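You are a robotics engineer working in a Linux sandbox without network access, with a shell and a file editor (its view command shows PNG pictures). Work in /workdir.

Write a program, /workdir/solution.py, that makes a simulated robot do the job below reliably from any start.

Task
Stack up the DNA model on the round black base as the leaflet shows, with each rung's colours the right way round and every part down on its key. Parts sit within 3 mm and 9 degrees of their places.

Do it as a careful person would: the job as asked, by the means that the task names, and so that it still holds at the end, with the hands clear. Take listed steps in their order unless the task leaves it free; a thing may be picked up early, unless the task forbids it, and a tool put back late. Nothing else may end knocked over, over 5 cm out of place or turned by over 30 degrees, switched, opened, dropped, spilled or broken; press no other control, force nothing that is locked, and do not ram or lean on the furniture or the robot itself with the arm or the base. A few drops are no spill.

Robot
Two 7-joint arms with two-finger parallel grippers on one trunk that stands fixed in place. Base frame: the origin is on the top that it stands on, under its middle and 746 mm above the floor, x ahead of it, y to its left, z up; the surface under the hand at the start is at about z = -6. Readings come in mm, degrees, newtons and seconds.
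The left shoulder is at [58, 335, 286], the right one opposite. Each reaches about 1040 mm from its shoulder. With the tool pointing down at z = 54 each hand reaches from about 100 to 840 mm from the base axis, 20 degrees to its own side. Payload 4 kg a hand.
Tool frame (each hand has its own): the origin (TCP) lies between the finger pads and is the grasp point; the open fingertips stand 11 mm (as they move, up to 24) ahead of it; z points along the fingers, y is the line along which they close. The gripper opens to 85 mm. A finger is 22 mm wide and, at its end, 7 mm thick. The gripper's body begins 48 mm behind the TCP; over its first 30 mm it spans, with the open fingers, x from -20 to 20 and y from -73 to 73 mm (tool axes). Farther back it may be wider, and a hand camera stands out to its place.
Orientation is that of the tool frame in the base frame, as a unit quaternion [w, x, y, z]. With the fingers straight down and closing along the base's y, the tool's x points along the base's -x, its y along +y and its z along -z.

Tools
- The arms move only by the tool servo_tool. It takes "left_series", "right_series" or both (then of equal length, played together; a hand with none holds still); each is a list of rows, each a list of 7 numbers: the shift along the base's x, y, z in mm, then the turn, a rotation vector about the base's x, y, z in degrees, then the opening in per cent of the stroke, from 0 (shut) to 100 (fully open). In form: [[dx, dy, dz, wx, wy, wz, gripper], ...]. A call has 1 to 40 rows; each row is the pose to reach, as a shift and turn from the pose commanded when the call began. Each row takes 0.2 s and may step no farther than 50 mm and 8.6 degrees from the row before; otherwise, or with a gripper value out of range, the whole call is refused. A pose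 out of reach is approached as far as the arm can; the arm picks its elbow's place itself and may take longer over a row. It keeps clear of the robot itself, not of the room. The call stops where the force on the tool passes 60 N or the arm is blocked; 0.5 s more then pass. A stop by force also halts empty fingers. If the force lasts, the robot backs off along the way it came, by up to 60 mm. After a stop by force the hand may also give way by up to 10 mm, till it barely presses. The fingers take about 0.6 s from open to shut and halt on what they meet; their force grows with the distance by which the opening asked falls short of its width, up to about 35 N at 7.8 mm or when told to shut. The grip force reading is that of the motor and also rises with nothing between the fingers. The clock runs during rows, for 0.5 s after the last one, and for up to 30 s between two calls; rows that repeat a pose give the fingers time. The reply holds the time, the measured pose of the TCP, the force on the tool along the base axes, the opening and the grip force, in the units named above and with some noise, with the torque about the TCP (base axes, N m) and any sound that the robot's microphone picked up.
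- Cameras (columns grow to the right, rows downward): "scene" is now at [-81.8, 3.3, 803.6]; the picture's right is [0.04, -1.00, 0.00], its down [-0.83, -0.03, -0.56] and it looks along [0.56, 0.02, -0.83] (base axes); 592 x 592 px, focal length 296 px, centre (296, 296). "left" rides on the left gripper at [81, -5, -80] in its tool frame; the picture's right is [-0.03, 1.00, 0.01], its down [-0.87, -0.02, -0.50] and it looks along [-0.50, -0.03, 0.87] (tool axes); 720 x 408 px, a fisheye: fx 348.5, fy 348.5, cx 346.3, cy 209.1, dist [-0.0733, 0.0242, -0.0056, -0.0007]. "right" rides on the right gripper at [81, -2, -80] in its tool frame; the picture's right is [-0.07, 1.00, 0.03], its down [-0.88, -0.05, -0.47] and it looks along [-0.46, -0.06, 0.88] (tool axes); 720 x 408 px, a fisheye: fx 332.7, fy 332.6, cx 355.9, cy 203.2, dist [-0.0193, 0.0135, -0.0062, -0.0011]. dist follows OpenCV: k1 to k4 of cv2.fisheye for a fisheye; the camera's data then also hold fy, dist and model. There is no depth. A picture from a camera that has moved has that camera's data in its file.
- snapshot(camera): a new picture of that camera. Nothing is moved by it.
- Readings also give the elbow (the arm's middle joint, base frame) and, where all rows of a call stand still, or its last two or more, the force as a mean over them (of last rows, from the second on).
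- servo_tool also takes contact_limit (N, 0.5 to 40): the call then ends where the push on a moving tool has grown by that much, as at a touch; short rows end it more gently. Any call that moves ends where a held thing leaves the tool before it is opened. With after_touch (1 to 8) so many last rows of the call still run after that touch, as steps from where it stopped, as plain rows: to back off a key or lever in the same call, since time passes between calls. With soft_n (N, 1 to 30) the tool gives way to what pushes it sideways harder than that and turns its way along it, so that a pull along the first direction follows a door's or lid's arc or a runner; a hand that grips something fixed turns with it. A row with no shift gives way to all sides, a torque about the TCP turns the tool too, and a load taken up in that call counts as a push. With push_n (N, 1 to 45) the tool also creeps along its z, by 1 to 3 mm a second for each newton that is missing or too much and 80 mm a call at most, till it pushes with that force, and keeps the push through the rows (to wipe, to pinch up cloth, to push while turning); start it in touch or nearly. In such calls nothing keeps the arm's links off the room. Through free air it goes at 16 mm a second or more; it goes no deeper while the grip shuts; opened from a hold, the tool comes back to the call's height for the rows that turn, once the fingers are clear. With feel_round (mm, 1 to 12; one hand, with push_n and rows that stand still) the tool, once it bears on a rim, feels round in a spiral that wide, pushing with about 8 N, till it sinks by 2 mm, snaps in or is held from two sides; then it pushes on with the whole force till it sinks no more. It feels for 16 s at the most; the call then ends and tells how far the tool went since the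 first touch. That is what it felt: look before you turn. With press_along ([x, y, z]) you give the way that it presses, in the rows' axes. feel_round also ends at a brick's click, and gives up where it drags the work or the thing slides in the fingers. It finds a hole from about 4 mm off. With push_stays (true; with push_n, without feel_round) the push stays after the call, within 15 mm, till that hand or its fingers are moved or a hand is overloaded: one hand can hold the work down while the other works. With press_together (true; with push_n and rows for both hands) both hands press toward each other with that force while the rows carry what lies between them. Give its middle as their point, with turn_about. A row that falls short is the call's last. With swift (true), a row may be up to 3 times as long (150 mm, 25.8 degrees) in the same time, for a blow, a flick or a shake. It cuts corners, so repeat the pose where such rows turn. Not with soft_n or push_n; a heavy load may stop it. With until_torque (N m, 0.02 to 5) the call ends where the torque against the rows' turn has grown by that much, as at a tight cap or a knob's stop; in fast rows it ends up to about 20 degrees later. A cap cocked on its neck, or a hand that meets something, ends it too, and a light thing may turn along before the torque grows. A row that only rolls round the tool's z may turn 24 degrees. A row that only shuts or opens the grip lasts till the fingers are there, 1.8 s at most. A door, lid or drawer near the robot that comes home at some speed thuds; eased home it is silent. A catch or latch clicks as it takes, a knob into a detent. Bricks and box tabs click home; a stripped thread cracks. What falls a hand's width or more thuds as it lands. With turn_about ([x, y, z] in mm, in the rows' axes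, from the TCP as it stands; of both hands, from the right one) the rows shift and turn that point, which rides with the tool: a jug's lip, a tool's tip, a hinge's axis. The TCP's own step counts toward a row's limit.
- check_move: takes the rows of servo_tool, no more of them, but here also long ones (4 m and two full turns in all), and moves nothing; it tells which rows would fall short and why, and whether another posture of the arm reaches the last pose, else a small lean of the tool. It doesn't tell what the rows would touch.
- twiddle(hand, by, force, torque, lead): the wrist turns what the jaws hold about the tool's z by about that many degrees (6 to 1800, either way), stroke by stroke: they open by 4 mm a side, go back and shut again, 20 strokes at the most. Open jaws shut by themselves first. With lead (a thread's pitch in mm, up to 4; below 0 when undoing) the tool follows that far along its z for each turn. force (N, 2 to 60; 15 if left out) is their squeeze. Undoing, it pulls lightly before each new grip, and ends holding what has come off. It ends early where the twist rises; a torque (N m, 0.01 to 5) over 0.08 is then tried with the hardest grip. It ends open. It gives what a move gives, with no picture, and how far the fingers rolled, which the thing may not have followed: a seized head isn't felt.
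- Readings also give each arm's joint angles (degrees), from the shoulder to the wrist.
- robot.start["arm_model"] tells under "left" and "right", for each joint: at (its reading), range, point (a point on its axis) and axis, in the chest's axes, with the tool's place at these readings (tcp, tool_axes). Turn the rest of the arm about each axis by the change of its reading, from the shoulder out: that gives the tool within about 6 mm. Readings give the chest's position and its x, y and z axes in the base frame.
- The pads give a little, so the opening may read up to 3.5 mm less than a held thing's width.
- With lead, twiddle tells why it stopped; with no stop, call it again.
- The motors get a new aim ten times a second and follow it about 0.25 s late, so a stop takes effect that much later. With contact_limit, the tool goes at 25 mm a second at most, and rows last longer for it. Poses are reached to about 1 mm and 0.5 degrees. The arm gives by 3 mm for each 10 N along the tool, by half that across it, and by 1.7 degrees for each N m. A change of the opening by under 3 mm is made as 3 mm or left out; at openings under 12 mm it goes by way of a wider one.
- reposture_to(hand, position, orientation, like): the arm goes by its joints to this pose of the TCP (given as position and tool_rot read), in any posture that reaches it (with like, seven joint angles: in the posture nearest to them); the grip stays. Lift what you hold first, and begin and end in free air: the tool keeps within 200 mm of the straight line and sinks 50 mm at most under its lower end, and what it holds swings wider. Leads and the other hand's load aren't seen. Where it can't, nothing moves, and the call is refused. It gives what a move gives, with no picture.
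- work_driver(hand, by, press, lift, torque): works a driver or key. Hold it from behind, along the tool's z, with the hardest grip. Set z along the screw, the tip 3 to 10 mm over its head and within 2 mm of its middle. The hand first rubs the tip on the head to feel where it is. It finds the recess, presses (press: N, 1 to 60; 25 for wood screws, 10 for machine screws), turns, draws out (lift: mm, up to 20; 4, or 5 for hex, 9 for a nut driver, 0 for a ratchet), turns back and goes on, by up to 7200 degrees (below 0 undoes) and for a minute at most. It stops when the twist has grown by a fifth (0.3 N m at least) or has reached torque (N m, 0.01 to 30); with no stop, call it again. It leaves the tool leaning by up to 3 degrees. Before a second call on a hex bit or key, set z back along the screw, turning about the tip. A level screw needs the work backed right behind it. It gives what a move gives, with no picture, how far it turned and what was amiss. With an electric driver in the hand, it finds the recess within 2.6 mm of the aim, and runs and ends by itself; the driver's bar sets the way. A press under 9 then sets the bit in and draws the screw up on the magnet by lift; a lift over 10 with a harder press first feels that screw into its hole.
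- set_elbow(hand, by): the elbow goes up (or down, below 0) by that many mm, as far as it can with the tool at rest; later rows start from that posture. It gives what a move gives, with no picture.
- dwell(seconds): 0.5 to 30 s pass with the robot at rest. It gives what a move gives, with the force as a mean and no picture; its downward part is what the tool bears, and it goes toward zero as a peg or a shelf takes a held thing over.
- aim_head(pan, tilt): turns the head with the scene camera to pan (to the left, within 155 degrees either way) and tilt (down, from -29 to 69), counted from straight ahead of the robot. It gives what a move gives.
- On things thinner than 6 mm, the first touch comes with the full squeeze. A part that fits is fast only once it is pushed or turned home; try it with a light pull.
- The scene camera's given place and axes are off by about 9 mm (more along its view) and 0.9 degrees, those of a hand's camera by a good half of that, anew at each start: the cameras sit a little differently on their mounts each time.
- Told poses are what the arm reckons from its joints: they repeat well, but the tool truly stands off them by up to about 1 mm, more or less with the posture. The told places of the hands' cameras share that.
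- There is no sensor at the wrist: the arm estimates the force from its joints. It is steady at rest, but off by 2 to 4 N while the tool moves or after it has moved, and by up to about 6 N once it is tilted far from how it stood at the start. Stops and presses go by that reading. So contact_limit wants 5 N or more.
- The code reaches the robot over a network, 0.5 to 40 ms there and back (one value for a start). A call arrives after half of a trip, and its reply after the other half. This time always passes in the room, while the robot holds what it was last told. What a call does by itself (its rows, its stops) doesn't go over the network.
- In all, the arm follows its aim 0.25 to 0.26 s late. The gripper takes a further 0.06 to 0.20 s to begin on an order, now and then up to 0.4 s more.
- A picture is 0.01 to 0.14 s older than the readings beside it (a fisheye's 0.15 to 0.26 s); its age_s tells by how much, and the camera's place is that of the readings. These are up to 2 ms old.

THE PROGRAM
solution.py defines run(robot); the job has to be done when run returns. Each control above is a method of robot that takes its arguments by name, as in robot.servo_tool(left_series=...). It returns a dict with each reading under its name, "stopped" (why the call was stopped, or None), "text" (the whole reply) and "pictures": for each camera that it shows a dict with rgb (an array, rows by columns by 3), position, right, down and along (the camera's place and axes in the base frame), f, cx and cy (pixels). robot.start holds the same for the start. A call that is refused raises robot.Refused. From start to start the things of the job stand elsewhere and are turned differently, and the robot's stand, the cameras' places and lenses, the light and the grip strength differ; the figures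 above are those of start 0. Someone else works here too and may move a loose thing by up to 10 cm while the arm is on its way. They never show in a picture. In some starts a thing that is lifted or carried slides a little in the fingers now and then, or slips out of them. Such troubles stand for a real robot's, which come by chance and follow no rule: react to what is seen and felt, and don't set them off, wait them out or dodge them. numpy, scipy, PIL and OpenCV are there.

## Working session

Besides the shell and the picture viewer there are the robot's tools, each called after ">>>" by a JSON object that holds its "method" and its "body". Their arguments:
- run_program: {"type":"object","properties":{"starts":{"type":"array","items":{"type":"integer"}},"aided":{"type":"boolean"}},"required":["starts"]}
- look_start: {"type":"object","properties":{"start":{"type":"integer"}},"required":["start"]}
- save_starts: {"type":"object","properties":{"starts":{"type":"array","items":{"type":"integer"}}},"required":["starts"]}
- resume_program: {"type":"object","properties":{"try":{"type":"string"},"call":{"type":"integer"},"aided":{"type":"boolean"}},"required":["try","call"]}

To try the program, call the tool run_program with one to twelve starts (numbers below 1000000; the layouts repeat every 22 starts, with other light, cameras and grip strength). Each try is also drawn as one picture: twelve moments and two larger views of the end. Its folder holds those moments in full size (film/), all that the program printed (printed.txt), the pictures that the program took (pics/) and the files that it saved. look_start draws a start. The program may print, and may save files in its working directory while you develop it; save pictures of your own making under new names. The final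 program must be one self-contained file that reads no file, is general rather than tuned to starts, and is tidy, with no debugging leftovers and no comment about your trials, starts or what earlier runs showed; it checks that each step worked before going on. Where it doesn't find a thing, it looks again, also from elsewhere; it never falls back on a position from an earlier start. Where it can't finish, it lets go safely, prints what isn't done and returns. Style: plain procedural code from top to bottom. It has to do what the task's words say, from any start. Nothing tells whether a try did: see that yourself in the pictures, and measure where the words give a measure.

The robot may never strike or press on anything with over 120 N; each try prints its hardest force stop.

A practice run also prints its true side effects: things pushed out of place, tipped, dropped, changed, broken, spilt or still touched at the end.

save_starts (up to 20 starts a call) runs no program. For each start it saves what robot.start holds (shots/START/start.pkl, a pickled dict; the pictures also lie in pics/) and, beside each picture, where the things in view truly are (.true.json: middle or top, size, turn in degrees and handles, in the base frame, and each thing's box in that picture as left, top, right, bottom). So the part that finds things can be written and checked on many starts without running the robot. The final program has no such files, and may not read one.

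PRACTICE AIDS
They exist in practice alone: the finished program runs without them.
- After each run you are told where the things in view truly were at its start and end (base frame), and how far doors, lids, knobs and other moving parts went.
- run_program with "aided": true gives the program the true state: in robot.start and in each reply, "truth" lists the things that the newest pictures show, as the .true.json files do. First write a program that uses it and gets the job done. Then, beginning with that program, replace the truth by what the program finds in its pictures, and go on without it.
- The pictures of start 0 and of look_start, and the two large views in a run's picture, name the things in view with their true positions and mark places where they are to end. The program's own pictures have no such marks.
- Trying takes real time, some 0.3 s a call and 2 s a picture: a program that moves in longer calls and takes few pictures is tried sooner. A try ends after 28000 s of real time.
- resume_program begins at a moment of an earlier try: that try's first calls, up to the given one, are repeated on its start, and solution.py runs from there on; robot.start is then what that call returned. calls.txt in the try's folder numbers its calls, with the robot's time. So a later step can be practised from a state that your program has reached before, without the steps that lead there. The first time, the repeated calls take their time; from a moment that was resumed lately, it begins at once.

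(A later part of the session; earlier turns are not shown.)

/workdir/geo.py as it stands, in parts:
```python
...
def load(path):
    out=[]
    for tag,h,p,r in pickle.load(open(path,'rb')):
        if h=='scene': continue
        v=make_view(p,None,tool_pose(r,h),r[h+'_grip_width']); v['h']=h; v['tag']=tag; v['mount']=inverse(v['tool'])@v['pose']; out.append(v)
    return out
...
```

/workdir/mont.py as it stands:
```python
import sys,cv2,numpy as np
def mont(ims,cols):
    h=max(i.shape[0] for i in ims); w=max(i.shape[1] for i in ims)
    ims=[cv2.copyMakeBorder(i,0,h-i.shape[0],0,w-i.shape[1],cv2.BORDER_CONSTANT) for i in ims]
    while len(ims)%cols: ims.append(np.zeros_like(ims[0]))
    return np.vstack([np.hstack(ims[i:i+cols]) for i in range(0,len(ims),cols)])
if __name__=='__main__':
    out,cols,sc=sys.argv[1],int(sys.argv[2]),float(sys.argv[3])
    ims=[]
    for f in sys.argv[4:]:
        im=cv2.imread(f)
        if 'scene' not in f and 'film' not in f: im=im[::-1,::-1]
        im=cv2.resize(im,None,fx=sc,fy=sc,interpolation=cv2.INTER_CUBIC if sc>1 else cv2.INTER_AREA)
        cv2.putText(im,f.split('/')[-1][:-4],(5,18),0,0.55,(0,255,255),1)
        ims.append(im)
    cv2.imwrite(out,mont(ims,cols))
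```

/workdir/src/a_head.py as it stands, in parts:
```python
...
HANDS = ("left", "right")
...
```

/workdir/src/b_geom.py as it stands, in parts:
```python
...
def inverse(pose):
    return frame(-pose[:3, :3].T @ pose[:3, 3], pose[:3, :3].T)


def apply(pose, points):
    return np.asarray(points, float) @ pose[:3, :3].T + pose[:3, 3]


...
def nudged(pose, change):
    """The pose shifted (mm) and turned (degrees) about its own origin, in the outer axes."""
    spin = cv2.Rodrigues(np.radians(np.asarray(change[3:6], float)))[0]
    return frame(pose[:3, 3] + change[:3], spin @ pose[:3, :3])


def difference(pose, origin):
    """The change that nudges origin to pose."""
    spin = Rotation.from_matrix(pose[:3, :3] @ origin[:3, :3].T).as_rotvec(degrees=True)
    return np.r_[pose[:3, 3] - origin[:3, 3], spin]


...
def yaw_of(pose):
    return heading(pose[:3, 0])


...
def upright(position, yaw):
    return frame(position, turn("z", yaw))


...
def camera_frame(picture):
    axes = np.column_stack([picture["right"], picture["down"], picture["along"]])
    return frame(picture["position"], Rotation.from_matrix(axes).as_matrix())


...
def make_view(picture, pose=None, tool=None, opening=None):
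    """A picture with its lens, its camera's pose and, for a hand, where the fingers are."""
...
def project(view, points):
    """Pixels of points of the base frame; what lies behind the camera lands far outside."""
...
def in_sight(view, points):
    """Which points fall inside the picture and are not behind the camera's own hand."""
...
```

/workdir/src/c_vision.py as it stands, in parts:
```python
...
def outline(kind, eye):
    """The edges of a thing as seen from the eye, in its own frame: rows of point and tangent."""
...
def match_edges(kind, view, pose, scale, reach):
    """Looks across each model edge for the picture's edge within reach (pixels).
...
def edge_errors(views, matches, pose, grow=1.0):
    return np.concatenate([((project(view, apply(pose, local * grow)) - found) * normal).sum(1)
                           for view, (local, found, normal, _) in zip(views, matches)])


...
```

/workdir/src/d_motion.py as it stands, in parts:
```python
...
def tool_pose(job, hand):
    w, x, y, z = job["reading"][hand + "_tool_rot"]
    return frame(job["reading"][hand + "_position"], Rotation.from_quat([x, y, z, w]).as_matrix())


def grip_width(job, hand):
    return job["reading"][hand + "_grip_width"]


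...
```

```bash
cd /workdir && cat src/d_motion.py src/e_survey.py dev/front.py dev/log.py
```

```text
# ---------------------------------------------------------------- moving the arms

def tool_pose(job, hand):
    w, x, y, z = job["reading"][hand + "_tool_rot"]
    return frame(job["reading"][hand + "_position"], Rotation.from_quat([x, y, z, w]).as_matrix())


def grip_width(job, hand):
    return job["reading"][hand + "_grip_width"]


def look(job, hand):
    """A new view from a hand's camera."""
    tool = tool_pose(job, hand)
    picture = job["robot"].snapshot(camera=hand)["pictures"][hand]
    return make_view(picture, tool @ job["mount"][hand], tool, grip_width(job, hand))


def wrist_offset(hand, tool):
    return tool[:3, 3] - WRIST_TO_TCP * tool[:3, 2] - SHOULDER[hand]


def split_turn(hand, tool):
    """The tool's turn as a lean from straight down (a rotation vector), the heading of the arm,
    and the roll of the wrist, which is zero with the camera on the side away from the shoulder."""
    axis = np.array([tool[1, 2], -tool[0, 2], 0.0])
    size = np.linalg.norm(axis)
    lean = axis / max(size, 1e-9) * np.arctan2(size, -tool[2, 2])
    outward = heading(wrist_offset(hand, tool))
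    return lean, outward, wrap(heading(cv2.Rodrigues(-lean)[0] @ tool[:3, 0]) - outward)


def part_balls(kind, pose, scale):
    """A part as balls: rows of x, y, z, radius."""
    balls = [(0, 0, 8, 13)]
    if kind != "spacer":
        for side in (-1, 1):
            balls += [(side * x, 0, 5, 7.5) for x in (18, 26, 34, 43, 52)] + [(side * 49, side * 17, 15, 8)]
    balls = np.array(balls, float) * scale
    return np.c_[apply(pose, balls[:, :3]), balls[:, 3]]


def hand_balls(job, tool, load=None):
    balls = HAND_BALLS
    if load is not None:
        balls = np.vstack([balls, part_balls(load["kind"], load["pose"], job["scale"])])
    return np.c_[apply(tool, balls[:, :3]), balls[:, 3]]


def stack_height(job, level):
    """The highest point of the model with so many parts on it."""
    return job["table"] + (POST_TOP + HUB_HEIGHT * level + (11 if level % 2 else KEY_HEIGHT)) * job["scale"]


def rise_needed(job, balls, margin, level=None):
    """For each ball, how far it must rise to be clear of the model and of the leaflet."""
    radius, scale = balls[:, 3] + margin, job["scale"]
    rise = np.full(len(balls), -np.inf)
    away = np.linalg.norm(balls[:, :2] - job["middle"], axis=1)
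    for reach, top in ((BASE_RADIUS * scale, job["table"] + BASE_TOP * scale),
                       (RUNG_REACH * scale, stack_height(job, job["level"] if level is None else level))):
        room = radius ** 2 - np.maximum(away - reach, 0) ** 2
        rise = np.where(room > 0, np.maximum(rise, top + np.sqrt(np.abs(room)) - balls[:, 2]), rise)
    local = apply(inverse(upright(job["sheet"][:3, 3], yaw_of(job["sheet"]))), balls[:, :3])
    slope = np.radians(SHEET_SLOPE)
    over = (np.abs(local[:, 0]) < SHEET_WIDTH / 2 + radius) & (local[:, 1] < SHEET_DEPTH + radius)
    face = np.minimum(local[:, 1] * np.tan(slope) + radius / np.cos(slope), SHEET_HEIGHT * np.sin(slope) + 5 + radius)
    return np.where(over, np.maximum(rise, face - local[:, 2]), rise)


def raised(job, hand, tool, load=None):
    """The pose, raised till the hand and its load are well clear and the elbow can fold to it."""
    balls = hand_balls(job, tool, load)
    clutter = job["table"] + BOARD_HEIGHT + RUNG_HEIGHT * job["scale"] + 8
    wrist = wrist_offset(hand, tool)
    room = (NEAREST_WRIST + 6) ** 2 - wrist[:2] @ wrist[:2]
    rise = max(0, rise_needed(job, balls, 12).max(), (clutter + balls[:, 3] - balls[:, 2]).max(),
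               np.sqrt(room) - wrist[2] if room > 0 else 0)
    return shifted(tool, rise * UP)


def route(job, hand, start, goal, load=None):
    """Poses from start to goal that pass over everything and roll the wrist the way it can go."""
    lean0, outward0, roll0 = split_turn(hand, start)
    lean1, outward1, roll1 = split_turn(hand, goal)
    yaw0, yaw1 = outward0 + roll0, outward1 + roll1
    count = int(max(np.linalg.norm(goal[:3, 3] - start[:3, 3]) / 30,
                    np.hypot(yaw1 - yaw0, np.degrees(np.linalg.norm(lean1 - lean0))) / 7)) + 1
    poses = []
    for share in np.linspace(0, 1, count + 1):
        axes = cv2.Rodrigues(lean0 + share * (lean1 - lean0))[0] @ tool_axes(yaw0 + share * (yaw1 - yaw0))
        poses.append(raised(job, hand, frame(start[:3, 3] + share * (goal[:3, 3] - start[:3, 3]), axes), load))
    plain = np.linspace(start[2, 3], goal[2, 3], count + 1)
    heights = np.array([pose[2, 3] for pose in poses])
    lifted = np.pad(np.where(heights > plain + 0.01, heights, -np.inf), 1, constant_values=-np.inf)
    heights = np.max([heights, lifted[:-2], lifted[2:]], axis=0)
    heights = np.minimum(np.maximum.accumulate(heights), np.maximum.accumulate(heights[::-1])[::-1])
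    return [shifted(pose, (height - pose[2, 3]) * UP) for pose, height in zip(poses, heights)] + [goal]


def steps_through(start, poses, step):
    """The poses, with more between them so that none is over step mm or 8 degrees from the last."""
    fine = []
    for pose in poses:
        change = difference(pose, start)
        count = int(np.ceil(max(np.linalg.norm(change[:3]) / step, np.linalg.norm(change[3:]) / 8) - 1e-6))
        fine += [nudged(start, change * k / count) for k in range(1, count + 1)]
        start = pose
    return fine or [start]


def rows_to(job, hand, poses):
    grip = float(np.clip(100 * job["opening"][hand] / STROKE, 0, 100))
    return [[*map(float, difference(pose, job["aim"][hand])), grip] for pose in poses]


def play(job, hand, poses, **options):
    """One servo call through the poses. Tells whether the hand got to the last one unhindered."""
    job["reading"] = job["robot"].servo_tool(**{hand + "_series": rows_to(job, hand, poses)}, **options)
    tool = tool_pose(job, hand)
    miss = difference(tool, poses[-1])
    arrived = not job["reading"]["stopped"] and np.linalg.norm(miss[:3]) < 4 and np.linalg.norm(miss[3:]) < 2
    job["aim"][hand] = nudged(poses[-1], 0.2 * miss) if arrived else tool
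    if not arrived and not options: print("   !", hand, miss.round(1), job["reading"]["stopped"], job["reading"][hand + "_joint angles"])  #DBG
    return arrived


def raise_elbow(job, hand):
    """Brings an elbow that has swung sideways back up, away from the walls."""
    wrist = wrist_offset(hand, tool_pose(job, hand))
    axis = wrist / np.linalg.norm(wrist)
    elbow = np.array(job["reading"][hand + "_elbow"]) - SHOULDER[hand]
    pivot = axis * (elbow @ axis)
    highest = pivot[2] + np.linalg.norm(elbow - pivot) * np.hypot(axis[0], axis[1])
    outward = elbow[1] * np.sign(SHOULDER[hand][1])
    if highest - elbow[2] > (8 if outward > 60 else 70):
        job["reading"] = job["robot"].set_elbow(hand=hand, by=float(highest - elbow[2]))
        print("   elbow", hand, elbow.round(), round(highest), "->", job["reading"][hand + "_elbow"], job["reading"][hand + "_joint angles"])  #DBG


def follow(job, hand, poses, step=45.0):
    """Moves through the poses in short calls, minding the elbow. Tells whether it arrived."""
    fine = steps_through(job["aim"][hand], poses, step)
    for first in range(0, len(fine), 12):
        if not play(job, hand, fine[first:first + 12]):
            return False
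        if step > 20:
            raise_elbow(job, hand)
    return True


def travel(job, hand, goal):
    """Takes the hand, with what it holds, to the goal while the other one is parked."""
    for other in HANDS:
        if other != hand:
            park(job, other)
    job["parked"].discard(hand)
    for _ in range(3):
        if follow(job, hand, route(job, hand, job["aim"][hand], goal, job["load"])):
            return True
        if job["load"] is not None and not still_holding(job, hand):
            return False
        raise_elbow(job, hand)
    return False


def can_follow(job, hand, stations, load=None):
    """Asks the robot whether the hand could travel through these poses."""
    poses, last = [], job["aim"][hand]
    for station in stations:
        poses += route(job, hand, last, station, load)[-2::-5][::-1] + [station]
        last = station
    reply = job["robot"].check_move(**{hand + "_series": rows_to(job, hand, poses[:40])})
    if "fall short" in reply["text"]: print("   check", len(poses), reply["text"][:170])  #DBG
    return "fall short" not in reply["text"]


def set_opening(job, hand, opening):
    job["opening"][hand] = opening
    play(job, hand, [job["aim"][hand]] * 2)


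def still_holding(job, hand):
    return grip_width(job, hand) > 2.5


def park(job, hand):
    """Lifts an arm out of the other one's way, with its elbow up and its wrist in mid range."""
    if hand in job["parked"]:
        return
    goal = frame(SHOULDER[hand] + (450, 0, 320), tool_axes(0, -30))
    follow(job, hand, route(job, hand, job["aim"][hand], goal))
    joints = np.array(job["reading"][hand + "_joint angles"])
    if np.abs(joints[[0, 2, 4, 6]]).max() > 60 or np.abs(difference(job["aim"][hand], goal)).max() > 10:
        x, y, z, w = Rotation.from_matrix(goal[:3, :3]).as_quat()
        job["reading"] = job["robot"].reposture_to(hand=hand, position=goal[:3, 3].tolist(), like=[0, 8, 0, 48, 0, 94, 0],
                                                   orientation=[float(part) for part in (w, x, y, z)])
        job["aim"][hand] = tool_pose(job, hand)
        print("   reposture", hand, joints, job["reading"][hand + "_joint angles"], job["reading"]["stopped"])  #DBG
    job["parked"].add(hand)


def feel_toward(job, hand, goal, step, limit):
    """Goes slowly toward the goal till the push has grown by limit. Tells whether it touched."""
    start = job["aim"][hand]
    way = goal[:3, 3] - start[:3, 3]
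    play(job, hand, steps_through(start, [goal], max(step, np.linalg.norm(way) / 39)), contact_limit=limit)
    if not job["reading"]["stopped"]:
        return False
    share = (tool_pose(job, hand)[:3, 3] - start[:3, 3]) @ way / (way @ way)
    job["aim"][hand] = shifted(start, share * way)
    return True


def viewpoint(job, hand, target, distance, yaw, lean):
    """The tool's pose for the camera to look at the target from that far."""
    axes = tool_axes(yaw, lean)
    return raised(job, hand, frame(target - axes @ apply(job["mount"][hand], (0, 0, distance)), axes))


# ---------------------------------------------------------------- getting to know the table

def new_job(robot):
    """What the program knows; the room is filled in as it is seen."""
    job = {"robot": robot, "reading": robot.start, "aim": {}, "opening": {}, "mount": {}, "parked": set(),
           "table": -6.0, "scale": 1.0, "middle": None, "sheet": None, "base": {}, "boards": [],
           "order": [], "parts": [], "level": 0, "load": None}
    for hand in HANDS:
        job["aim"][hand], job["opening"][hand] = tool_pose(job, hand), STROKE
        job["mount"][hand] = inverse(job["aim"][hand]) @ camera_frame(robot.start["pictures"][hand])
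    return job


def overview(job, picture):
    """Finds the base and the leaflet in a picture of the head's. Tells whether both were clear."""
    view = make_view(picture)
    base, scale, roundness = find_base(view, *TABLE_AREA, job["table"], np.arange(0.88, 1.15, 0.03))
    sheet, match = find_leaflet(view, job["table"], (520, 30), 300, np.arange(-135, -44, 4.0))
    sheet, share = fit("leaflet", [view], sheet, 1.0, (20, 20, 2, 1, 1, 5), (4, 3, 2))
    job.update(middle=base[:2, 3], scale=scale, sheet=sheet)
    return roundness > 0.55 and match > 0.6 and share > 0.6


def clear_the_view(job):
    """Parks both arms and looks the table over with the head."""
    overview(job, job["robot"].start["pictures"]["scene"])
    for hand in HANDS:
        high = shifted(job["aim"][hand], max(0, 370 - job["aim"][hand][2, 3]) * UP)
        follow(job, hand, [high, frame((420, 0.75 * SHOULDER[hand][1], 420), high[:3, :3])])
        unroll = np.sign(job["reading"][hand + "_joint angles"][6]) * (1 if hand == "left" else -1)
        follow(job, hand, [nudged(job["aim"][hand], (0, 0, 0, 0, 0, 80 * unroll))])
        park(job, hand)
    for pan, tilt in ((0, 62), (12, 55), (-12, 55), (0, 69)):
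        job["reading"] = job["robot"].aim_head(pan=pan, tilt=tilt)
        if overview(job, job["robot"].snapshot(camera="scene")["pictures"]["scene"]):
            return True
    return False


def sight_base(job, view):
    """The base's pose as one view shows it, or None."""
    guess, _, _ = find_base(view, job["middle"] - 190, job["middle"] + 190, job["table"],
                            job["scale"] * np.arange(0.88, 1.13, 0.03))
    pose, share = fit("base", [view], guess, job["scale"], (20, 20, 20, 3, 3, 10), (16, 12, 8, 5, 3, 2, 1.5))
    print("   base", pose[:3, 3].round(1), round(yaw_of(pose), 1), round(share, 2))  #DBG
    return pose if share > 0.6 else None


def solve_mount(job, hand, sightings):
    """The camera's mount, the base's pose and the scale that agree best with all sightings."""
    marks = np.vstack([oval_edge((0, 0, BASE_TOP), 50, 4)[:, :3], POST_TOP * UP])
    pixels = [project(view, apply(pose, marks * job["scale"])) for view, pose in sightings]

    def errors(x):
        points = apply(upright(x[6:9], x[9]), marks * x[10])
        mount = nudged(job["mount"][hand], x)
        misses = [project(dict(view, pose=view["tool"] @ mount), points) - seen
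                  for (view, _), seen in zip(sightings, pixels)]
        return np.r_[np.ravel(misses), x[:3] / 4, x[3:6] / 0.5]

    last = sightings[-1][1]
    x = least_squares(errors, np.r_[np.zeros(6), last[:3, 3], yaw_of(last), job["scale"]], loss="soft_l1").x
    worst = np.abs(errors(x)[:-6]).max()
    print("   mount", hand, x.round(2), x[10].round(4), worst.round(2))  #DBG
    return nudged(job["mount"][hand], x), upright(x[6:9], x[9]), x[10], worst


def calibrate(job, hand):
    """Finds how the camera sits on the hand by viewing the base from all round, and ties its
    heights to the fingertips by touching the key. Tells whether the measurements agreed."""
    sightings = []
    job["opening"][hand] = STROKE
    for roll, lean, distance in ((0, 0, 230), (-50, 18, 170), (-85, 0, 150), (-40, -18, 190), (0, 0, 145),
                                 (40, 22, 160), (90, 0, 150), (85, -18, 190)):
        target = np.r_[job["middle"], job["table"] + BASE_TOP]
        yaw = heading(target - SHOULDER[hand]) + roll * np.sign(SHOULDER[hand][1])
        travel(job, hand, viewpoint(job, hand, target, distance, yaw, lean))
        view = look(job, hand)
        pose = sight_base(job, view)
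        if pose is not None:
            sightings.append((view, pose))
            job["middle"] = pose[:2, 3]
    if len(sightings) < 6:
        return False
    mount, base, scale, worst = solve_mount(job, hand, sightings)
    if worst > 4:
        return False
    key = apply(base, (POST_TOP + KEY_HEIGHT) * scale * UP)
    outward = turn("z", heading(key - SHOULDER[hand]))[:, 0]
    lean = np.clip(np.degrees((NEAREST_WRIST - np.linalg.norm((key - SHOULDER[hand])[:2])) / WRIST_TO_TCP), 0, 20)
    axes = tool_axes(heading(outward), lean)
    brink = np.abs(outward @ base[:3, :2]) @ (KEY_LENGTH / 2 - 1.3, KEY_WIDTH / 2 - 1.3)
    touch = frame(key + min(lean, 1) * brink * outward - fingertip(0) * axes[:, 2], axes)
    job["opening"][hand] = 0.0
    travel(job, hand, shifted(touch, 8 * UP))
    touched = feel_toward(job, hand, shifted(touch, -8 * UP), 0.5, 5)
    error = tool_pose(job, hand)[2, 3] - touch[2, 3]
    follow(job, hand, [shifted(touch, 30 * UP)])
    print("   touch", touched, round(error, 2), round(lean, 1))  #DBG
    if not touched or abs(error) > 5:
        return False
    job["scale"] = (scale + job["scale"]) / 2 if job["base"] else scale
    job["mount"][hand], job["base"][hand] = shifted(mount, -error * UP), shifted(base, error * UP)
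    job["middle"], job["table"] = base[:2, 3], base[2, 3] + error
    return True


def read_leaflet(job):
    """Reads which colour leads in each step, from as many places as it takes to be sure."""
    votes = [dict.fromkeys(PARTNER, 0.0) for _ in SHEET_ARMS]
    for hand in sorted(HANDS, key=lambda hand: -abs(SHOULDER[hand][1] - job["sheet"][1, 3])):
        job["opening"][hand] = STROKE
        for x, y, distance in ((-100, 180, 250), (100, 180, 250), (0, 200, 230), (-150, 120, 200)):
            target = apply(job["sheet"], (x, y, 0))
            facing = viewpoint(job, hand, target, distance, yaw_of(job["sheet"]) - 90, 25)
            roll = split_turn(hand, facing)[2]
            camera = nudged(facing @ job["mount"][hand], (0, 0, 0, 0, 0, np.clip(roll, -130, 130) - roll))
            travel(job, hand, raised(job, hand, camera @ inverse(job["mount"][hand])))
            view = look(job, hand)
            sheet, _ = find_leaflet(view, job["table"] + 4, job["sheet"][:2, 3], 125,
                                    yaw_of(job["sheet"]) + np.arange(-20, 21, 4.0))
            sheet, share = fit("leaflet", [view], sheet, 1.0, (20, 20, 10, 2, 2, 5), (12, 8, 5, 3, 2))
            print("   sheet", sheet[:3, 3].round(), round(share, 2), [(c, round(float(q), 2)) for c, q in (read_step(view, sheet, k) for k in range(8))])  #DBG
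            if share < 0.5:
                continue
            job["sheet"] = sheet
            for step, vote in enumerate(votes):
                colour, clarity = read_step(view, sheet, step)
                if colour:
                    vote[colour] += clarity
            if all(2 * max(vote.values()) - sum(vote.values()) > 0.15 for vote in votes):
                return [max(vote, key=vote.get) for vote in votes]
    return None


def building_order(leads):
    """The kind of each part from the bottom up, with its turn against the base."""
    order = []
    for step, colour in enumerate(leads):
        order.append((colour, TWIST * step) if colour in RUNGS else (PARTNER[colour], TWIST * step + 180))
        order.append(("spacer", TWIST * (step + 1)))
    return order[:-1]


def find_boards(job, views):
    """The outlines of the wooden boards."""
    wood, total = 0.0, 1e-9
    for view in views:
        image, points, seen = plan_view(view, *TABLE_AREA, job["table"] + BOARD_HEIGHT, 1.5)
        weight = seen * (300 / np.linalg.norm(points - view["pose"][:3, 3], axis=2)) ** 6
        wood, total = wood + weight * colour_masks(image)["wood"], total + weight
    mask = cv2.morphologyEx((wood > 0.4 * total).astype(np.uint8), cv2.MORPH_OPEN, np.ones((11, 11), np.uint8))
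    mask = cv2.morphologyEx(mask, cv2.MORPH_CLOSE, np.ones((21, 21), np.uint8))
    return [cv2.boxPoints(cv2.minAreaRect(patch[:, :2].astype(np.float32))) for patch in blobs(mask, points, 15000, 1e5)]


def board_depth(job, point):
    """How far a point lies inside a board's outline; below zero it is over the bare table."""
    return max([cv2.pointPolygonTest(board, (float(point[0]), float(point[1])), True) for board in job["boards"]],
               default=-100.0)


def survey(job, attempt=0):
    """Maps the loose parts with both hands' cameras; each attempt looks from other places."""
    x, yaw, height = ((370, 0, 200), (310, 60, 190), (430, -35, 230))[attempt % 3]
    views, groups = [], []
    for hand in sorted(HANDS, key=lambda hand: hand in job["parked"]):
        side = np.sign(SHOULDER[hand][1])
        job["opening"][hand] = STROKE
        for offset in (90, 230, 370):
            pose = frame((x, job["middle"][1] + side * offset, job["table"] + height), tool_axes(-side * yaw, -12))
            travel(job, hand, raised(job, hand, pose))
            views.append(look(job, hand))
    for view in views:
        eye = view["pose"][:2, 3]
        low, high = np.maximum(eye - (420, 300), TABLE_AREA[0]), np.minimum(eye + (420, 300), TABLE_AREA[1])
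        for part in loose_parts(job, view, low, high):
            group = next((group for group in groups if same_part(group[0][0], part, 14)), None)
            if group is None:
                groups.append([(part, view)])
            else:
                group.append((part, view))
    job["parts"] = []
    for group in groups:
        part = max((part for part, _ in group), key=lambda part: part["share"])
        part["pose"], _ = fit(part["kind"], [view for _, view in group], part["pose"], job["scale"],
                              (8, 8, 4, 3, 3, 10), (5, 3, 2, 1.5))
        job["parts"].append(part)
        print("   part", part["kind"], part["pose"][:3, 3].round(1), round(yaw_of(part["pose"])), round(tilt_of(part["pose"])), [round(p["share"], 2) for p, _ in group])  #DBG
    if len(job["boards"]) < 2:
        job["boards"] = find_boards(job, views)


def loose_parts(job, view, low, high):
    """The parts in a view, without what is only the model's outline against the table."""
    eye = view["pose"][:3, 3]
    half = (RUNG_REACH if job["level"] else HUB_RADIUS) * job["scale"] * 0.8
    box = np.r_[job["middle"] - half, job["table"] + 22], np.r_[job["middle"] + half, stack_height(job, job["level"])]
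    return [part for part in spot_parts(view, low, high, job["table"], job["scale"])
            if not crosses_box(eye, apply(part["pose"], HUB_HEIGHT * UP), *box)]


def same_part(first, second, within):
    return first["kind"] == second["kind"] and np.linalg.norm(first["pose"][:2, 3] - second["pose"][:2, 3]) < within


def parts_missing(job):
    needed = [kind for kind, _ in job["order"][job["level"]:]]
    found = [part["kind"] for part in job["parts"]]
    return any(found.count(kind) < needed.count(kind) for kind in set(needed))
def run(robot):
    job = new_job(robot); JOB.append(job)
    print(clear_the_view(job), job["middle"], job["scale"])
    for hand in HANDS:
        print(calibrate(job, hand))
    leads = read_leaflet(job); print(leads)
    job["order"] = building_order(leads)
    survey(job)
    print([b.round().tolist() for b in job["boards"]])
    for part in [p for p in job["parts"] if p["kind"] == "spacer"]:
        c = part["pose"][:3, 3]
        hand = max(HANDS, key=lambda h: np.linalg.norm(SHOULDER[h] - c))
        if abs(c[1]) > 230: continue
        job["opening"][hand] = 36
        for dy in (-45, 0):
            ax = tool_axes(heading(c - SHOULDER[hand]) * 0.3)
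            travel(job, hand, raised(job, hand, frame(c + 65 * UP + dy * np.sign(c[1]) * -ax[:, 1], ax))); look(job, hand)
    print("END", len(job["parts"]), parts_missing(job), leads == "green yellow blue red red yellow green blue".split())


JOB = []
inner_run = run
def run(robot):
    import pickle, sys, copy
    log = []
    class Proxy:
        def __getattr__(self, name):
            thing = getattr(robot, name)
            if name in ('start', 'Refused'): return thing
            def call(**kw):
                r = thing(**kw); CALLS[0] += 1
                if name == 'snapshot':
                    job = JOB[0]; h = kw['camera']; p = {k: v for k, v in r['pictures'][h].items() if k != 'rgb'}
                    f = sys._getframe(1); tag = []
                    while f and len(tag) < 4: tag.append(f.f_code.co_name); f = f.f_back
                    log.append((CALLS[0], tag, h, p, copy.deepcopy({k: v for k, v in job.items() if k != 'robot' and k != 'reading'}), {k: v for k, v in job['reading'].items() if k not in ('text', 'pictures', 'truth')}, r.get('truth')))
                elif name != 'check_move':
                    odd = [l for l in r['text'].split('\n') if not l.startswith(('time_s', 'left_', 'right_', 'chest', 'head', 'left joints', 'right joints'))]
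                    odd = [l[:200] for l in odd if 'as much as was asked' not in l]
                    if odd: print('   @%d %s' % (CALLS[0], name), odd)
                return r
            return call
    try: inner_run(Proxy())
    finally:
        pickle.dump(log, open('log.pkl', 'wb'))
        print(' ' * 2600 + '.')
CALLS = [0]
```

```bash
cd /workdir && cat geo.py | head -60; ls runs runs/007_start1 runs/007_start1/pics | head -120; head -c 5000 runs/007_start1/printed.txt
```

```text
import numpy as np, cv2, pickle, json, glob
from scipy.spatial.transform import Rotation
from mont import mont
COLOURS={}
exec(open('src/b_geom.py').read())
def tool_pose(r,h):
    w,x,y,z=r[h+'_tool_rot']; return frame(r[h+'_position'],Rotation.from_quat([x,y,z,w]).as_matrix())
def load(path):
    out=[]
    for tag,h,p,r in pickle.load(open(path,'rb')):
        if h=='scene': continue
        v=make_view(p,None,tool_pose(r,h),r[h+'_grip_width']); v['h']=h; v['tag']=tag; v['mount']=inverse(v['tool'])@v['pose']; out.append(v)
    return out
def ring(r,z,n,c=(0,0),a0=0,a1=360):
    a=np.radians(np.linspace(a0,a1,n,endpoint=False)); return np.c_[c[0]+r*np.cos(a),c[1]+r*np.sin(a),a*0+z],np.c_[-np.sin(a),np.cos(a),a*0]
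def seg(a,b,n):
    a,b=np.array(a,float),np.array(b,float);t=np.linspace(.12,.88,n)[:,None];return a+(b-a)*t,np.tile((b-a)/np.linalg.norm(b-a),(n,1))
def cyl(r,z0,z1,eye,n,bottom=True):
    h=heading(eye);w=np.degrees(np.arccos(min(1,R0(r)/np.hypot(*eye[:2]))));o=[ring(r,z1,n)]
    if w>25:
        if bottom:o.append(ring(r,z0,n//3,a0=h-w*.8,a1=h+w*.8))
    return o
R0=lambda r:round(r/5)*5
def ball(c,r,eye,n=20):
    d=eye-c;d/=np.linalg.norm(d);u=np.cross(d,[1,.1,0]);u/=np.linalg.norm(u);w=np.cross(d,u);a=np.linspace(0,2*np.pi,n,endpoint=False)[:,None]
    return c+r*(u*np.cos(a)+w*np.sin(a)),-u*np.sin(a)+w*np.cos(a)
def base_model(D,eye):
    o=cyl(D['R'],0,D['H'],eye,90,False)+cyl(D['pr'],D['H'],D['ph'],eye,36)+[ring(D['dr'],D['lz'],20,(D['dx'],0))]
    c=[(D['lx0'],D['ly0']),(D['lx1'],D['ly0']),(D['lx1'],D['ly1']),(D['lx0'],D['ly1'])]
    o+=[seg((*c[i],D['lz']),(*c[(i+1)%4],D['lz']),(20,6)[i%2]) for i in range(4)]
    return np.vstack([a for a,b in o]),np.vstack([b for a,b in o])
def rung_model(D,eye):
    o=[ring(D['hr'],D['hh'],40)]
    for s in (1,-1):
        m=np.array([s,s,1.]);e=eye*m
        o.append(ball(np.array([D['px'],D['py'],D['pz']])*m,D['prad'],eye)); o.append(ball(np.array([D['bx'],0,D['bz']])*m,D['br'],eye))
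        for t in (1,-1):
            z=D['az0'] if e[1]*t>6 else D['az1']
            o.append(seg(np.array([16,t*D['aw'],z])*m,np.array([46,t*D['aw'],z])*m,12))
    return np.vstack([a for a,b in o]),np.vstack([b for a,b in o])
def edges(v,P,T,R):
    uv=project(v,P);t=project(v,P+.1*T)-uv;t/=np.linalg.norm(t,axis=1,keepdims=True)+1e-12;n=t[:,::-1]*[1,-1]
    s=np.arange(-R-1,R+1.01,.5);pr=sum(sample(v['image'],uv[:,None]+n[:,None]*s[None,:,None]+k*t[:,None]) for k in(-1,0,1))/3
    g=np.linalg.norm(pr[:,2:]-pr[:,:-2],axis=2);s=s[2:-2];pk=(g[:,1:-1]>=g[:,2:])&(g[:,1:-1]>g[:,:-2])
    sc=g[:,1:-1]*pk*np.exp(-.5*(s/R)**2);k=sc.argmax(1);i=np.arange(len(k));a,b,c=g[i,k],g[i,k+1],g[i,k+2]
    d=s[k]+.25*(a-c)/np.minimum(a-2*b+c,-1e-6)*pk[i,k];w=np.clip(sc[i,k]/.05,0,1)**2*in_sight(v,P)
    return uv+n*d[:,None],n,w
def solve(V,objs,D,free,mounts,sched):
    keys=list(free);hs=sorted(mounts)
    for R in sched:
        obs=[]
        for v in V:
            v['pose']=v['tool']@mounts[v['h']]
            for j,(mod,pose,h) in enumerate(objs):
                if h!=v['h'] or np.linalg.norm(pose[:3,3]-v['pose'][:3,3])>290: continue
                eye=apply(inverse(pose),v['pose'][:3,3]);P,T=mod(D,eye);vv=dict(v,pose=nudged(v['pose'],v.get('d',np.zeros(6))))
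                q,n,w=edges(vv,apply(pose,P),T@pose[:3,:3].T,R)
                if w.sum()>15: obs.append((V.index(v) if 0 else [id(x) for x in V].index(id(v)),j,eye,q,n,w))
        N=len(keys)+6*len(hs)+4*len(objs)
        def un(x):
runs:
002_start1
004_start0
005_start0
006_start0
007_start1
007_start17

runs/007_start1:
calls.txt
film
film.png
log.pkl
pics
printed.txt
solution.py

runs/007_start1/pics:
000_left.json
000_left.png
000_right.json
000_right.png
000_scene.json
000_scene.png
015_scene.json
015_scene.png
019_left.json
019_left.png
021_left.json
021_left.png
023_left.json
023_left.png
026_left.json
026_left.png
028_left.json
028_left.png
031_left.json
031_left.png
034_left.json
034_left.png
037_left.json
037_left.png
049_right.json
049_right.png
051_right.json
051_right.png
053_right.json
053_right.png
056_right.json
056_right.png
058_right.json
058_right.png
060_right.json
060_right.png
063_right.json
063_right.png
065_right.json
065_right.png
079_left.json
079_left.png
084_left.json
084_left.png
086_left.json
086_left.png
088_left.json
088_left.png
094_right.json
094_right.png
097_right.json
097_right.png
099_right.json
099_right.png
105_left.json
105_left.png
108_left.json
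108_left.png
115_right.json
115_right.png
117_right.json
117_right.png
119_right.json
119_right.png
122_right.json
122_right.png
124_right.json
124_right.png
126_right.json
126_right.png
128_right.json
128_right.png
130_right.json
130_right.png
136_left.json
136_left.png
139_left.json
139_left.png
141_left.json
141_left.png
143_left.json
143_left.png
145_left.json
145_left.png
147_left.json
147_left.png
   elbow left [182. 155. 345.] 416 -> [135.1, 381.1, 697.2] [136.8, -13.2, 111.6, 79.2, 12.3, 95.7, 156.5]
   reposture left [138.9  -3.6 139.6  55.    1.5  92.3   2. ] [135.3, -3.7, 135.5, 55.2, 2.0, 92.2, 1.5] None
True [258.  24.] 0.9700000000000001
   base [257.2  24.6 -10.9] -118.6 0.96
   base [259.9  28.3  -9.7] -118.7 0.91
   base [262.5  25.7 -10.7] -118.3 0.99
   base [258.9  25.4 -12. ] -118.5 1.0
   base [256.5  24.8 -11.4] -118.6 0.97
   base [254.8  22.9  -9.2] -118.4 0.96
   elbow left [ -59. -300.  293.] 365 -> [110.0, 117.0, 644.9] [78.3, 31.0, 24.5, 119.6, -22.5, 33.7, -70.0]
   base [257.   18.  -11.3] -118.5 0.93
   base [258.   19.2 -12.1] -118.6 0.99
   mount left [ 4.7600e+00 -1.8400e+00 -2.9600e+00 -1.2000e-01 -1.2000e-01  8.0000e-02
  2.6025e+02  2.2030e+01 -7.9100e+00 -1.1857e+02  9.7000e-01] 0.9702 2.16
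   touch True 0.29 0.0
True
   base [259.6  27.5   5.8] -118.8 1.0
   base [256.4  28.5   2.6] -118.9 0.98
   base [256.6  23.5   4.4] -118.6 1.0
   base [257.7  21.3   5.5] -118.5 1.0
   base [260.3  27.1   4.3] -118.7 1.0
   base [267.8  28.1   2.3] -119.1 0.92
   base [264.7  23.4   4.8] -118.7 0.98
   base [261.5  25.5   5.5] -118.6 1.0
   mount right [-2.6200e+00  2.8000e-01  8.7900e+00 -7.1000e-01  3.0000e-01 -1.0000e-01
  2.6074e+02  2.3080e+01 -9.1600e+00 -1.1862e+02  1.0000e+00] 0.9995 1.9
   touch True -0.32 0.0
True
   sheet [411. -61.  -1.] 0.91 [('green', 0.46), ('yellow', 0.54), ('blue', 0.52), ('red', 0.42), ('red', 0.46), ('yellow', 0.54), ('green', 0.47), ('blue', 0.43)]
['green', 'yellow', 'blue', 'red', 'red', 'yellow', 'green', 'blue']
   part blue [ 271.5 -158.    -0.9] 179 1 [0.99, 0.89]
   part blue [348.7 380.6 -10.4] -30 1 [0.89, 0.9]
   part green [ 274.5 -100.     0.3] 174 1 [0.97, 0.85, 0.92, 0.93]
   part green [296.4 147.5  -3. ] -166 1 [0.89, 0.97, 0.89]
   part spacer [188.6 233.9  -2.7] 0 2 [0.96, 0.97]
   part spacer [320.1 375.9 -12. ] 0 2 [0.4, 0.36, 0.45]
   part spacer [460.8 -61.4  -5.5] 0 1 [0.43]
   part green [304.4 274.   -4.6] -14 1 [0.82, 0.99]
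   part spacer [181.9 332.7  -2.9] 0 0 [1.0, 0.98]
   part spacer [222.8 336.   -3.3] 0 1 [0.98, 0.97]
   part spacer [276.6 218.5  -6.9] 0 1 [0.87]
   part spacer [426.   52.3  -4.4] 0 1 [0.54]
   part spacer [236.1 126.1  -4.4] 0 1 [0.56]
   part spacer [351.  381.4  -8.5] 0 3 [0.93]
   part spacer [430.1 122.1  -4.4] 0 1 [0.39]
   part blue [275.8 223.6  -2. ] -9 2 [0.9]
   part green [ 316.9 -348.9   -6.9] 26 0 [0.95]
   part spacer [ 363.2 -259.7   -6.5] 0 0 [0.95, 0.91, 0.93]
   part spacer [ 517.5 -135.5   -5.4] 0 1 [0.44]
   part spacer [ 572.4 -271.1   -4.5] 0 0 [0.53]
   part blue [ 277.6 -213.8   -3.9] 169 2 [0.93]
   part spacer [ 452.7 -200.8   -5. ] 0 0 [0.39]
   part spacer [280.2 -66.5  -4.2] 0 1 [0.39]
[[[156.0, 364.0], [159.0, 128.0], [359.0, 130.0], [356.0, 367.0]], [[166.0, -74.0], [169.0, -310.0], [335.0, -308.0], [332.0, -72.0]]]
END 23 False True
                                                                                                                                                                                                                                                                                                                                                                                                                                                                                                                                                                                                                                                                                                                                                                                                                                                                                                                                                                                                                                                                                                                                                                                                                                                                                                                                                                                                                                                                                                                                                                              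                                                                                                                                                                                                                                                                                                                                                                                                                                                                                                                                                                      
```

```bash
cd /workdir && cat mont.py; cat runs/007_start1/pics/000_left.json; cat runs/007_start17/pics/000_left.json; cat start0/pics/000_left.json
```

```text
import sys,cv2,numpy as np
def mont(ims,cols):
    h=max(i.shape[0] for i in ims); w=max(i.shape[1] for i in ims)
    ims=[cv2.copyMakeBorder(i,0,h-i.shape[0],0,w-i.shape[1],cv2.BORDER_CONSTANT) for i in ims]
    while len(ims)%cols: ims.append(np.zeros_like(ims[0]))
    return np.vstack([np.hstack(ims[i:i+cols]) for i in range(0,len(ims),cols)])
if __name__=='__main__':
    out,cols,sc=sys.argv[1],int(sys.argv[2]),float(sys.argv[3])
    ims=[]
    for f in sys.argv[4:]:
        im=cv2.imread(f)
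        if 'scene' not in f and 'film' not in f: im=im[::-1,::-1]
        im=cv2.resize(im,None,fx=sc,fy=sc,interpolation=cv2.INTER_CUBIC if sc>1 else cv2.INTER_AREA)
        cv2.putText(im,f.split('/')[-1][:-4],(5,18),0,0.55,(0,255,255),1)
        ims.append(im)
    cv2.imwrite(out,mont(ims,cols))
{"position": [307.4, 254.9, 406.2], "right": [0.0849, 0.9958, -0.0327], "down": [0.9232, -0.0663, 0.3784], "along": [0.3747, -0.0623, -0.9251], "f": 337.8, "cx": 360.6, "cy": 201.5, "fy": 337.8, "dist": [-0.0208, 0.0156, -0.0067, -0.0018], "model": "fisheye", "age_s": 0.162}{"position": [332.1, 566.3, 343.7], "right": [0.0265, 0.9962, 0.0833], "down": [0.8961, -0.0606, 0.4398], "along": [0.4431, 0.0629, -0.8942], "f": 344.6, "cx": 371.8, "cy": 198.1, "fy": 344.6, "dist": [-0.0503, 0.0078, -0.0075, -0.0007], "model": "fisheye", "age_s": 0.21}{"position": [458.6, 254.1, 319.2], "right": [0.0341, 0.9993, -0.0144], "down": [0.8686, -0.0225, 0.4951], "along": [0.4944, -0.0293, -0.8687], "f": 348.5, "cx": 346.3, "cy": 209.1, "fy": 348.5, "dist": [-0.0733, 0.0242, -0.0056, -0.0007], "model": "fisheye", "age_s": 0.204}
```

```bash
cd /workdir && cat > off.py <<'EOF'
import glob, pickle, numpy as np, cv2, os
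from mont import mont
for f in sorted(glob.glob('/workdir/src/[a-z]_*.py')): exec(open(f).read())
def load_run(d):
    log=pickle.load(open(d+'/log.pkl','rb'))
    pics=[p for p in sorted(glob.glob(d+'/pics/*.png'),key=lambda p:int(os.path.basename(p).split('_')[0])) if not os.path.basename(p).startswith('000')]
    out=[]
    for (call,tag,h,p,job,reading,truth),f in zip(log,pics):
        out.append(dict(call=call,tag=tag,hand=h,cam=p,job=dict(job,reading=reading),truth=truth,file=f))
    return out
def view_of(e,mount=None):
    p=dict(e['cam'],rgb=cv2.imread(e['file'])[...,::-1]); h=e['hand']
    if h=='scene': return make_view(p)
    tool=tool_pose(e['job'],h)
    return make_view(p,tool@(e['job']['mount'][h] if mount is None else mount),tool,grip_width(e['job'],h))
def overlay(view,things,scale,zoom=2,crop=None):
    im=(np.clip(view['image'],0,1)*255).astype(np.uint8)[...,::-1]
    im=cv2.resize(im,None,fx=zoom,fy=zoom,interpolation=cv2.INTER_CUBIC).copy()
    for n,(kind,pose) in enumerate(things):
        e=outline(kind,apply(inverse(pose),view['pose'][:3,3])/scale); P=apply(pose,e[:,:3]*scale); s=in_sight(view,P)
        for q in project(view,P)[s]: cv2.circle(im,tuple(np.rint((q+.5)*zoom-.5).astype(int).tolist()),1,[(0,0,255),(255,0,255),(0,255,0)][n%3],-1)
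    if crop is not None:
        c=np.rint((project(view,crop[0])+.5)*zoom).astype(int); r=int(crop[1]*zoom)
        im=cv2.copyMakeBorder(im,r,r,r,r,cv2.BORDER_CONSTANT); c=np.clip(c,0,np.array(im.shape[1::-1])-2*r); im=im[c[1]:c[1]+2*r,c[0]:c[0]+2*r]
    return np.ascontiguousarray(im[::-1,::-1])
EOF
cat > t_cal.py <<'EOF'
from off import *
import sys
def bundle(views,mount0,base,scale,free,reaches=(5,3,2,1.5,1.5),perview=0):
    # x: mount6, base4, scale, focal, cx, cy, k1
    n=len(views); x=np.zeros(15+6*n); x[6:9]=base[:3,3]; x[9]=yaw_of(base); x[10]=scale
    sig=np.r_[[5]*3,[.6]*3,[1e3]*5,[.03 if 'f' in free else 1e-6],[5 if 'c' in free else 1e-6]*2,[.02 if 'k' in free else 1e-6],([.4]*3+[.06]*3)*n if perview else [1e-6]*6*n]
    x0=x.copy()
    def un(x):
        m=nudged(mount0,x)
        return [dict(v,pose=nudged(v['tool'],x[15+6*i:21+6*i])@m,focal=v['focal']*(1+x[11]),centre=v['centre']+x[12:14],dist=np.array(v['dist'])+[x[14],0,0,0]) for i,v in enumerate(views)],upright(x[6:9],x[9]),x[10]
    for R in reaches:
        V,b,s=un(x); M=[match_edges('base',v,b,s,R) for v in V]; w=np.sqrt(np.concatenate([m[3] for m in M]))
        def err(u):
            y=x0+u*np.minimum(sig,1); V,b,s2=un(y); return np.r_[edge_errors(V,M,b,s2/s)*w/0.5,(y-x0)/sig]
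        r=least_squares(err,(x-x0)/np.minimum(sig,1),loss='soft_l1'); x=x0+r.x*np.minimum(sig,1)
    e=r.fun[:len(w)]*.5; sd=np.sqrt(np.diag(np.linalg.inv(r.jac.T@r.jac)))*np.minimum(sig,1)
    return x,sd,np.median(np.abs(e[w>.5])),un(x)
np.set_printoptions(suppress=True,linewidth=200)
if __name__=='__main__':
  for d in ('runs/007_start1','runs/007_start17'):
    L=load_run(d)
    print([t for t in L[1]['truth'] if 'base' in str(t)][:1])
    for h in HANDS:
        E=[e for e in L if 'calibrate' in e['tag'] and e['hand']==h]; after=L[-1]['job']
        V=[view_of(e) for e in E]
        for free,pv in (('',0),('f',0),('fck',0),('',1),('f',1),('fck',1)):
            x,sd,med,_=bundle(V,after['mount'][h],after['base'][h],after['scale'],free,perview=pv)
            tot=difference(nudged(after['mount'][h],x),E[0]['job']['mount'][h])
            print(h,free.ljust(3),pv,tot.round(2),x[6:10].round(2),x[10:15].round(4),'sd',sd[8:12].round(3),'med',med.round(3), x[15:].reshape(-1,6).std(0).round(2) if pv else '')
EOF
time python3 t_cal.py
```

```text
[{'name': 'helix base', 'centre': [262.0, 23.0, 9.0], 'size': [127.0, 127.0, 35.0], 'yaw': -119.0, 'tilt': 0, 'foot_top_z': [-8.0, 27.0]}]
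left     0 [ 4.99 -1.9  -3.76 -0.37 -0.15  0.64] [ 260.19   21.97   -7.72 -119.19] [ 0.9738 -0.      0.      0.     -0.    ] sd [0.081 0.125 0.002 0.   ] med 0.377 
left f   0 [ 4.97 -1.91 -3.75 -0.36 -0.14  0.62] [ 260.2    21.97   -7.76 -119.17] [ 0.9776 -0.0039  0.      0.     -0.    ] sd [0.083 0.125 0.003 0.003] med 0.377 
left fck 0 [ 4.9  -1.93 -3.47  0.41 -0.57  0.88] [ 260.2    21.96   -7.77 -119.13] [ 0.9764 -0.0034 -4.6059  2.7906 -0.0067] sd [0.084 0.127 0.004 0.003] med 0.373 
left     1 [ 4.72 -1.6  -4.28 -0.13  0.06  0.36] [ 260.41   22.16   -8.23 -118.88] [ 0.9773  0.     -0.     -0.     -0.    ] sd [1.029 0.221 0.006 0.   ] med 0.148 [0.46 0.3  0.14 0.17 0.23 0.07]
left f   1 [ 4.72 -1.6  -4.27 -0.13  0.06  0.36] [ 260.4    22.16   -8.23 -118.88] [ 0.9772  0.0001 -0.     -0.     -0.    ] sd [1.031 0.221 0.007 0.004] med 0.15 [0.46 0.3  0.14 0.17 0.24 0.07]
left fck 1 [ 4.72 -1.5  -3.58 -0.13 -0.39  0.38] [ 260.43   22.18   -8.14 -118.92] [ 0.9698  0.0063  0.3388  2.1992 -0.0214] sd [1.038 0.217 0.007 0.004] med 0.141 [0.47 0.29 0.13 0.18 0.24 0.06]
right     0 [-3.29  0.27  9.65 -0.62  0.31 -0.3 ] [ 260.71   23.15   -8.04 -118.43] [ 0.9873 -0.     -0.      0.     -0.    ] sd [0.088 0.087 0.001 0.   ] med 0.444 
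right f   0 [-3.43  0.2  10.04 -0.63  0.32 -0.35] [ 260.72   23.13   -8.12 -118.39] [ 0.9921 -0.007  -0.      0.      0.    ] sd [0.089 0.087 0.002 0.002] med 0.449 
right fck 0 [-3.51  0.14 10.15 -0.38 -1.43 -0.28] [ 260.73   23.11   -8.18 -118.41] [ 0.9965 -0.0124 -1.4627 10.5377  0.0055] sd [0.09  0.091 0.003 0.003] med 0.443 
right     1 [-3.83 -0.04 11.51 -0.7   0.46 -0.54] [ 261.09   23.08   -9.76 -118.17] [ 0.9849  0.     -0.     -0.      0.    ] sd [0.846 0.242 0.006 0.   ] med 0.156 [0.43 0.23 0.24 0.17 0.16 0.04]
right f   1 [-3.66 -0.04 11.48 -0.71  0.41 -0.53] [ 261.1    23.1    -9.77 -118.18] [ 0.9787  0.007   0.     -0.     -0.    ] sd [0.851 0.241 0.006 0.003] med 0.157 [0.43 0.25 0.23 0.18 0.17 0.04]
right fck 1 [-3.62 -0.05 11.82 -0.78  0.15 -0.55] [ 261.09   23.11   -9.76 -118.19] [ 0.9753  0.0099  0.5128  1.3148 -0.0085] sd [0.858 0.241 0.007 0.004] med 0.154 [0.43 0.26 0.23 0.17 0.17 0.04]
[{'name': 'helix base', 'centre': [261.0, 122.0, 11.0], 'size': [136.0, 136.0, 38.0], 'yaw': -152.0, 'tilt': 0, 'foot_top_z': [-8.0, 30.0]}]
left     0 [ 3.23  1.55 -7.07  0.08  0.09  0.31] [ 260.92  122.91   -8.59 -152.17] [ 1.046 -0.    -0.     0.    -0.   ] sd [0.077 0.08  0.002 0.   ] med 0.346 
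left f   0 [ 2.58  1.75 -6.69  0.12  0.2   0.33] [ 260.96  122.87   -8.61 -152.18] [ 1.0589 -0.0158  0.      0.     -0.    ] sd [0.079 0.08  0.003 0.002] med 0.336 
left fck 0 [ 2.48  1.77 -6.43 -0.27 -0.77  0.19] [ 260.96  122.86   -8.63 -152.18] [ 1.0586 -0.0161  2.7624  5.4783 -0.0052] sd [0.08  0.082 0.003 0.002] med 0.329 
left     1 [ 3.3   1.05 -6.01  0.01  0.02  0.14] [ 261.09  122.86   -9.29 -152.07] [ 1.0447  0.     -0.     -0.     -0.    ] sd [0.726 0.174 0.006 0.   ] med 0.216 [0.31 0.14 0.39 0.14 0.16 0.13]
left f   1 [ 3.31  1.04 -6.02  0.01  0.02  0.13] [ 261.08  122.86   -9.28 -152.06] [ 1.0439  0.0007  0.     -0.     -0.    ] sd [0.726 0.174 0.007 0.003] med 0.215 [0.31 0.14 0.39 0.13 0.16 0.13]
left fck 1 [ 3.3   1.   -5.02 -0.03 -0.32  0.13] [ 261.09  122.89   -9.29 -152.07] [ 1.0361  0.0068  0.1287  1.3519 -0.023 ] sd [0.734 0.174 0.008 0.004] med 0.206 [0.33 0.15 0.39 0.15 0.16 0.14]
right     0 [ 1.48  1.73  2.65 -0.28  0.31  0.13] [ 260.61  123.21  -11.22 -151.99] [ 1.044 -0.     0.    -0.     0.   ] sd [0.078 0.095 0.002 0.   ] med 0.383 
right f   0 [ 1.48  1.72  2.65 -0.28  0.31  0.14] [ 260.61  123.21  -11.22 -152.  ] [ 1.0456 -0.0015  0.     -0.      0.    ] sd [0.079 0.095 0.003 0.003] med 0.384 
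right fck 0 [1.6  1.64 2.29 0.78 0.97 0.42] [ 260.61  123.22  -11.26 -151.92] [ 1.0484 -0.0031 -7.545  -3.4969  0.0107] sd [0.082 0.098 0.004 0.003] med 0.368 
right     1 [ 1.9   1.22  1.63 -0.38  0.14 -0.03] [ 260.8   122.71  -10.91 -151.95] [ 1.0476  0.     -0.      0.     -0.    ] sd [0.949 0.226 0.008 0.   ] med 0.16 [0.45 0.41 0.56 0.16 0.2  0.12]
right f   1 [ 2.05  1.21  1.61 -0.38  0.1  -0.04] [ 260.8   122.71  -10.87 -151.93] [ 1.0406  0.0071 -0.     -0.     -0.    ] sd [0.941 0.225 0.008 0.003] med 0.164 [0.46 0.42 0.53 0.16 0.2  0.13]
right fck 1 [ 2.09  1.17  2.27 -0.67 -0.22 -0.1 ] [ 260.79  122.7   -10.82 -151.97] [ 1.0313  0.015   1.9551  1.4453 -0.0167] sd [0.935 0.221 0.009 0.004] med 0.153 [0.47 0.43 0.51 0.14 0.21 0.14]
real	0m27.771s
user	0m54.203s
sys	0m0.124s
```

```bash
cd /workdir
python3 - <<'EOF'
from off import *
np.set_printoptions(suppress=True,linewidth=200)
L=load_run('runs/007_start1')
for h in HANDS:
    D=np.array([difference(inverse(tool_pose(e['job'],h))@camera_frame(e['cam']),L[0]['job']['mount'][h]) for e in L if e['hand']==h])
    print(h,D.mean(0).round(3),D.std(0).round(3))
import json,glob,collections
c=collections.Counter()
for f in glob.glob('shots/*/pics/*scene.true.json'):
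    t=json.load(open(f)); t=t if isinstance(t,list) else t.get('things',t)
    for x in t: c[x['name']]+=1
print(c)
EOF
python3 mont.py v/a.png 3 0.8 runs/007_start1/pics/08[468]_left.png runs/007_start1/pics/09[479]_right.png runs/007_start1/pics/11[579]_right.png
```

```text
left [ 0.019 -0.181  0.137  0.057  0.176 -0.011] [0.133 0.203 0.197 0.051 0.09  0.052]
right [-0.077 -0.278  0.228 -0.006  0.116 -0.056] [0.296 0.199 0.226 0.069 0.079 0.051]
Counter({'helix spacer': 182, 'green and red rung': 104, 'yellow and blue rung': 104, 'helix leaflet': 21, 'right helix board': 3, 'helix base': 2})
```

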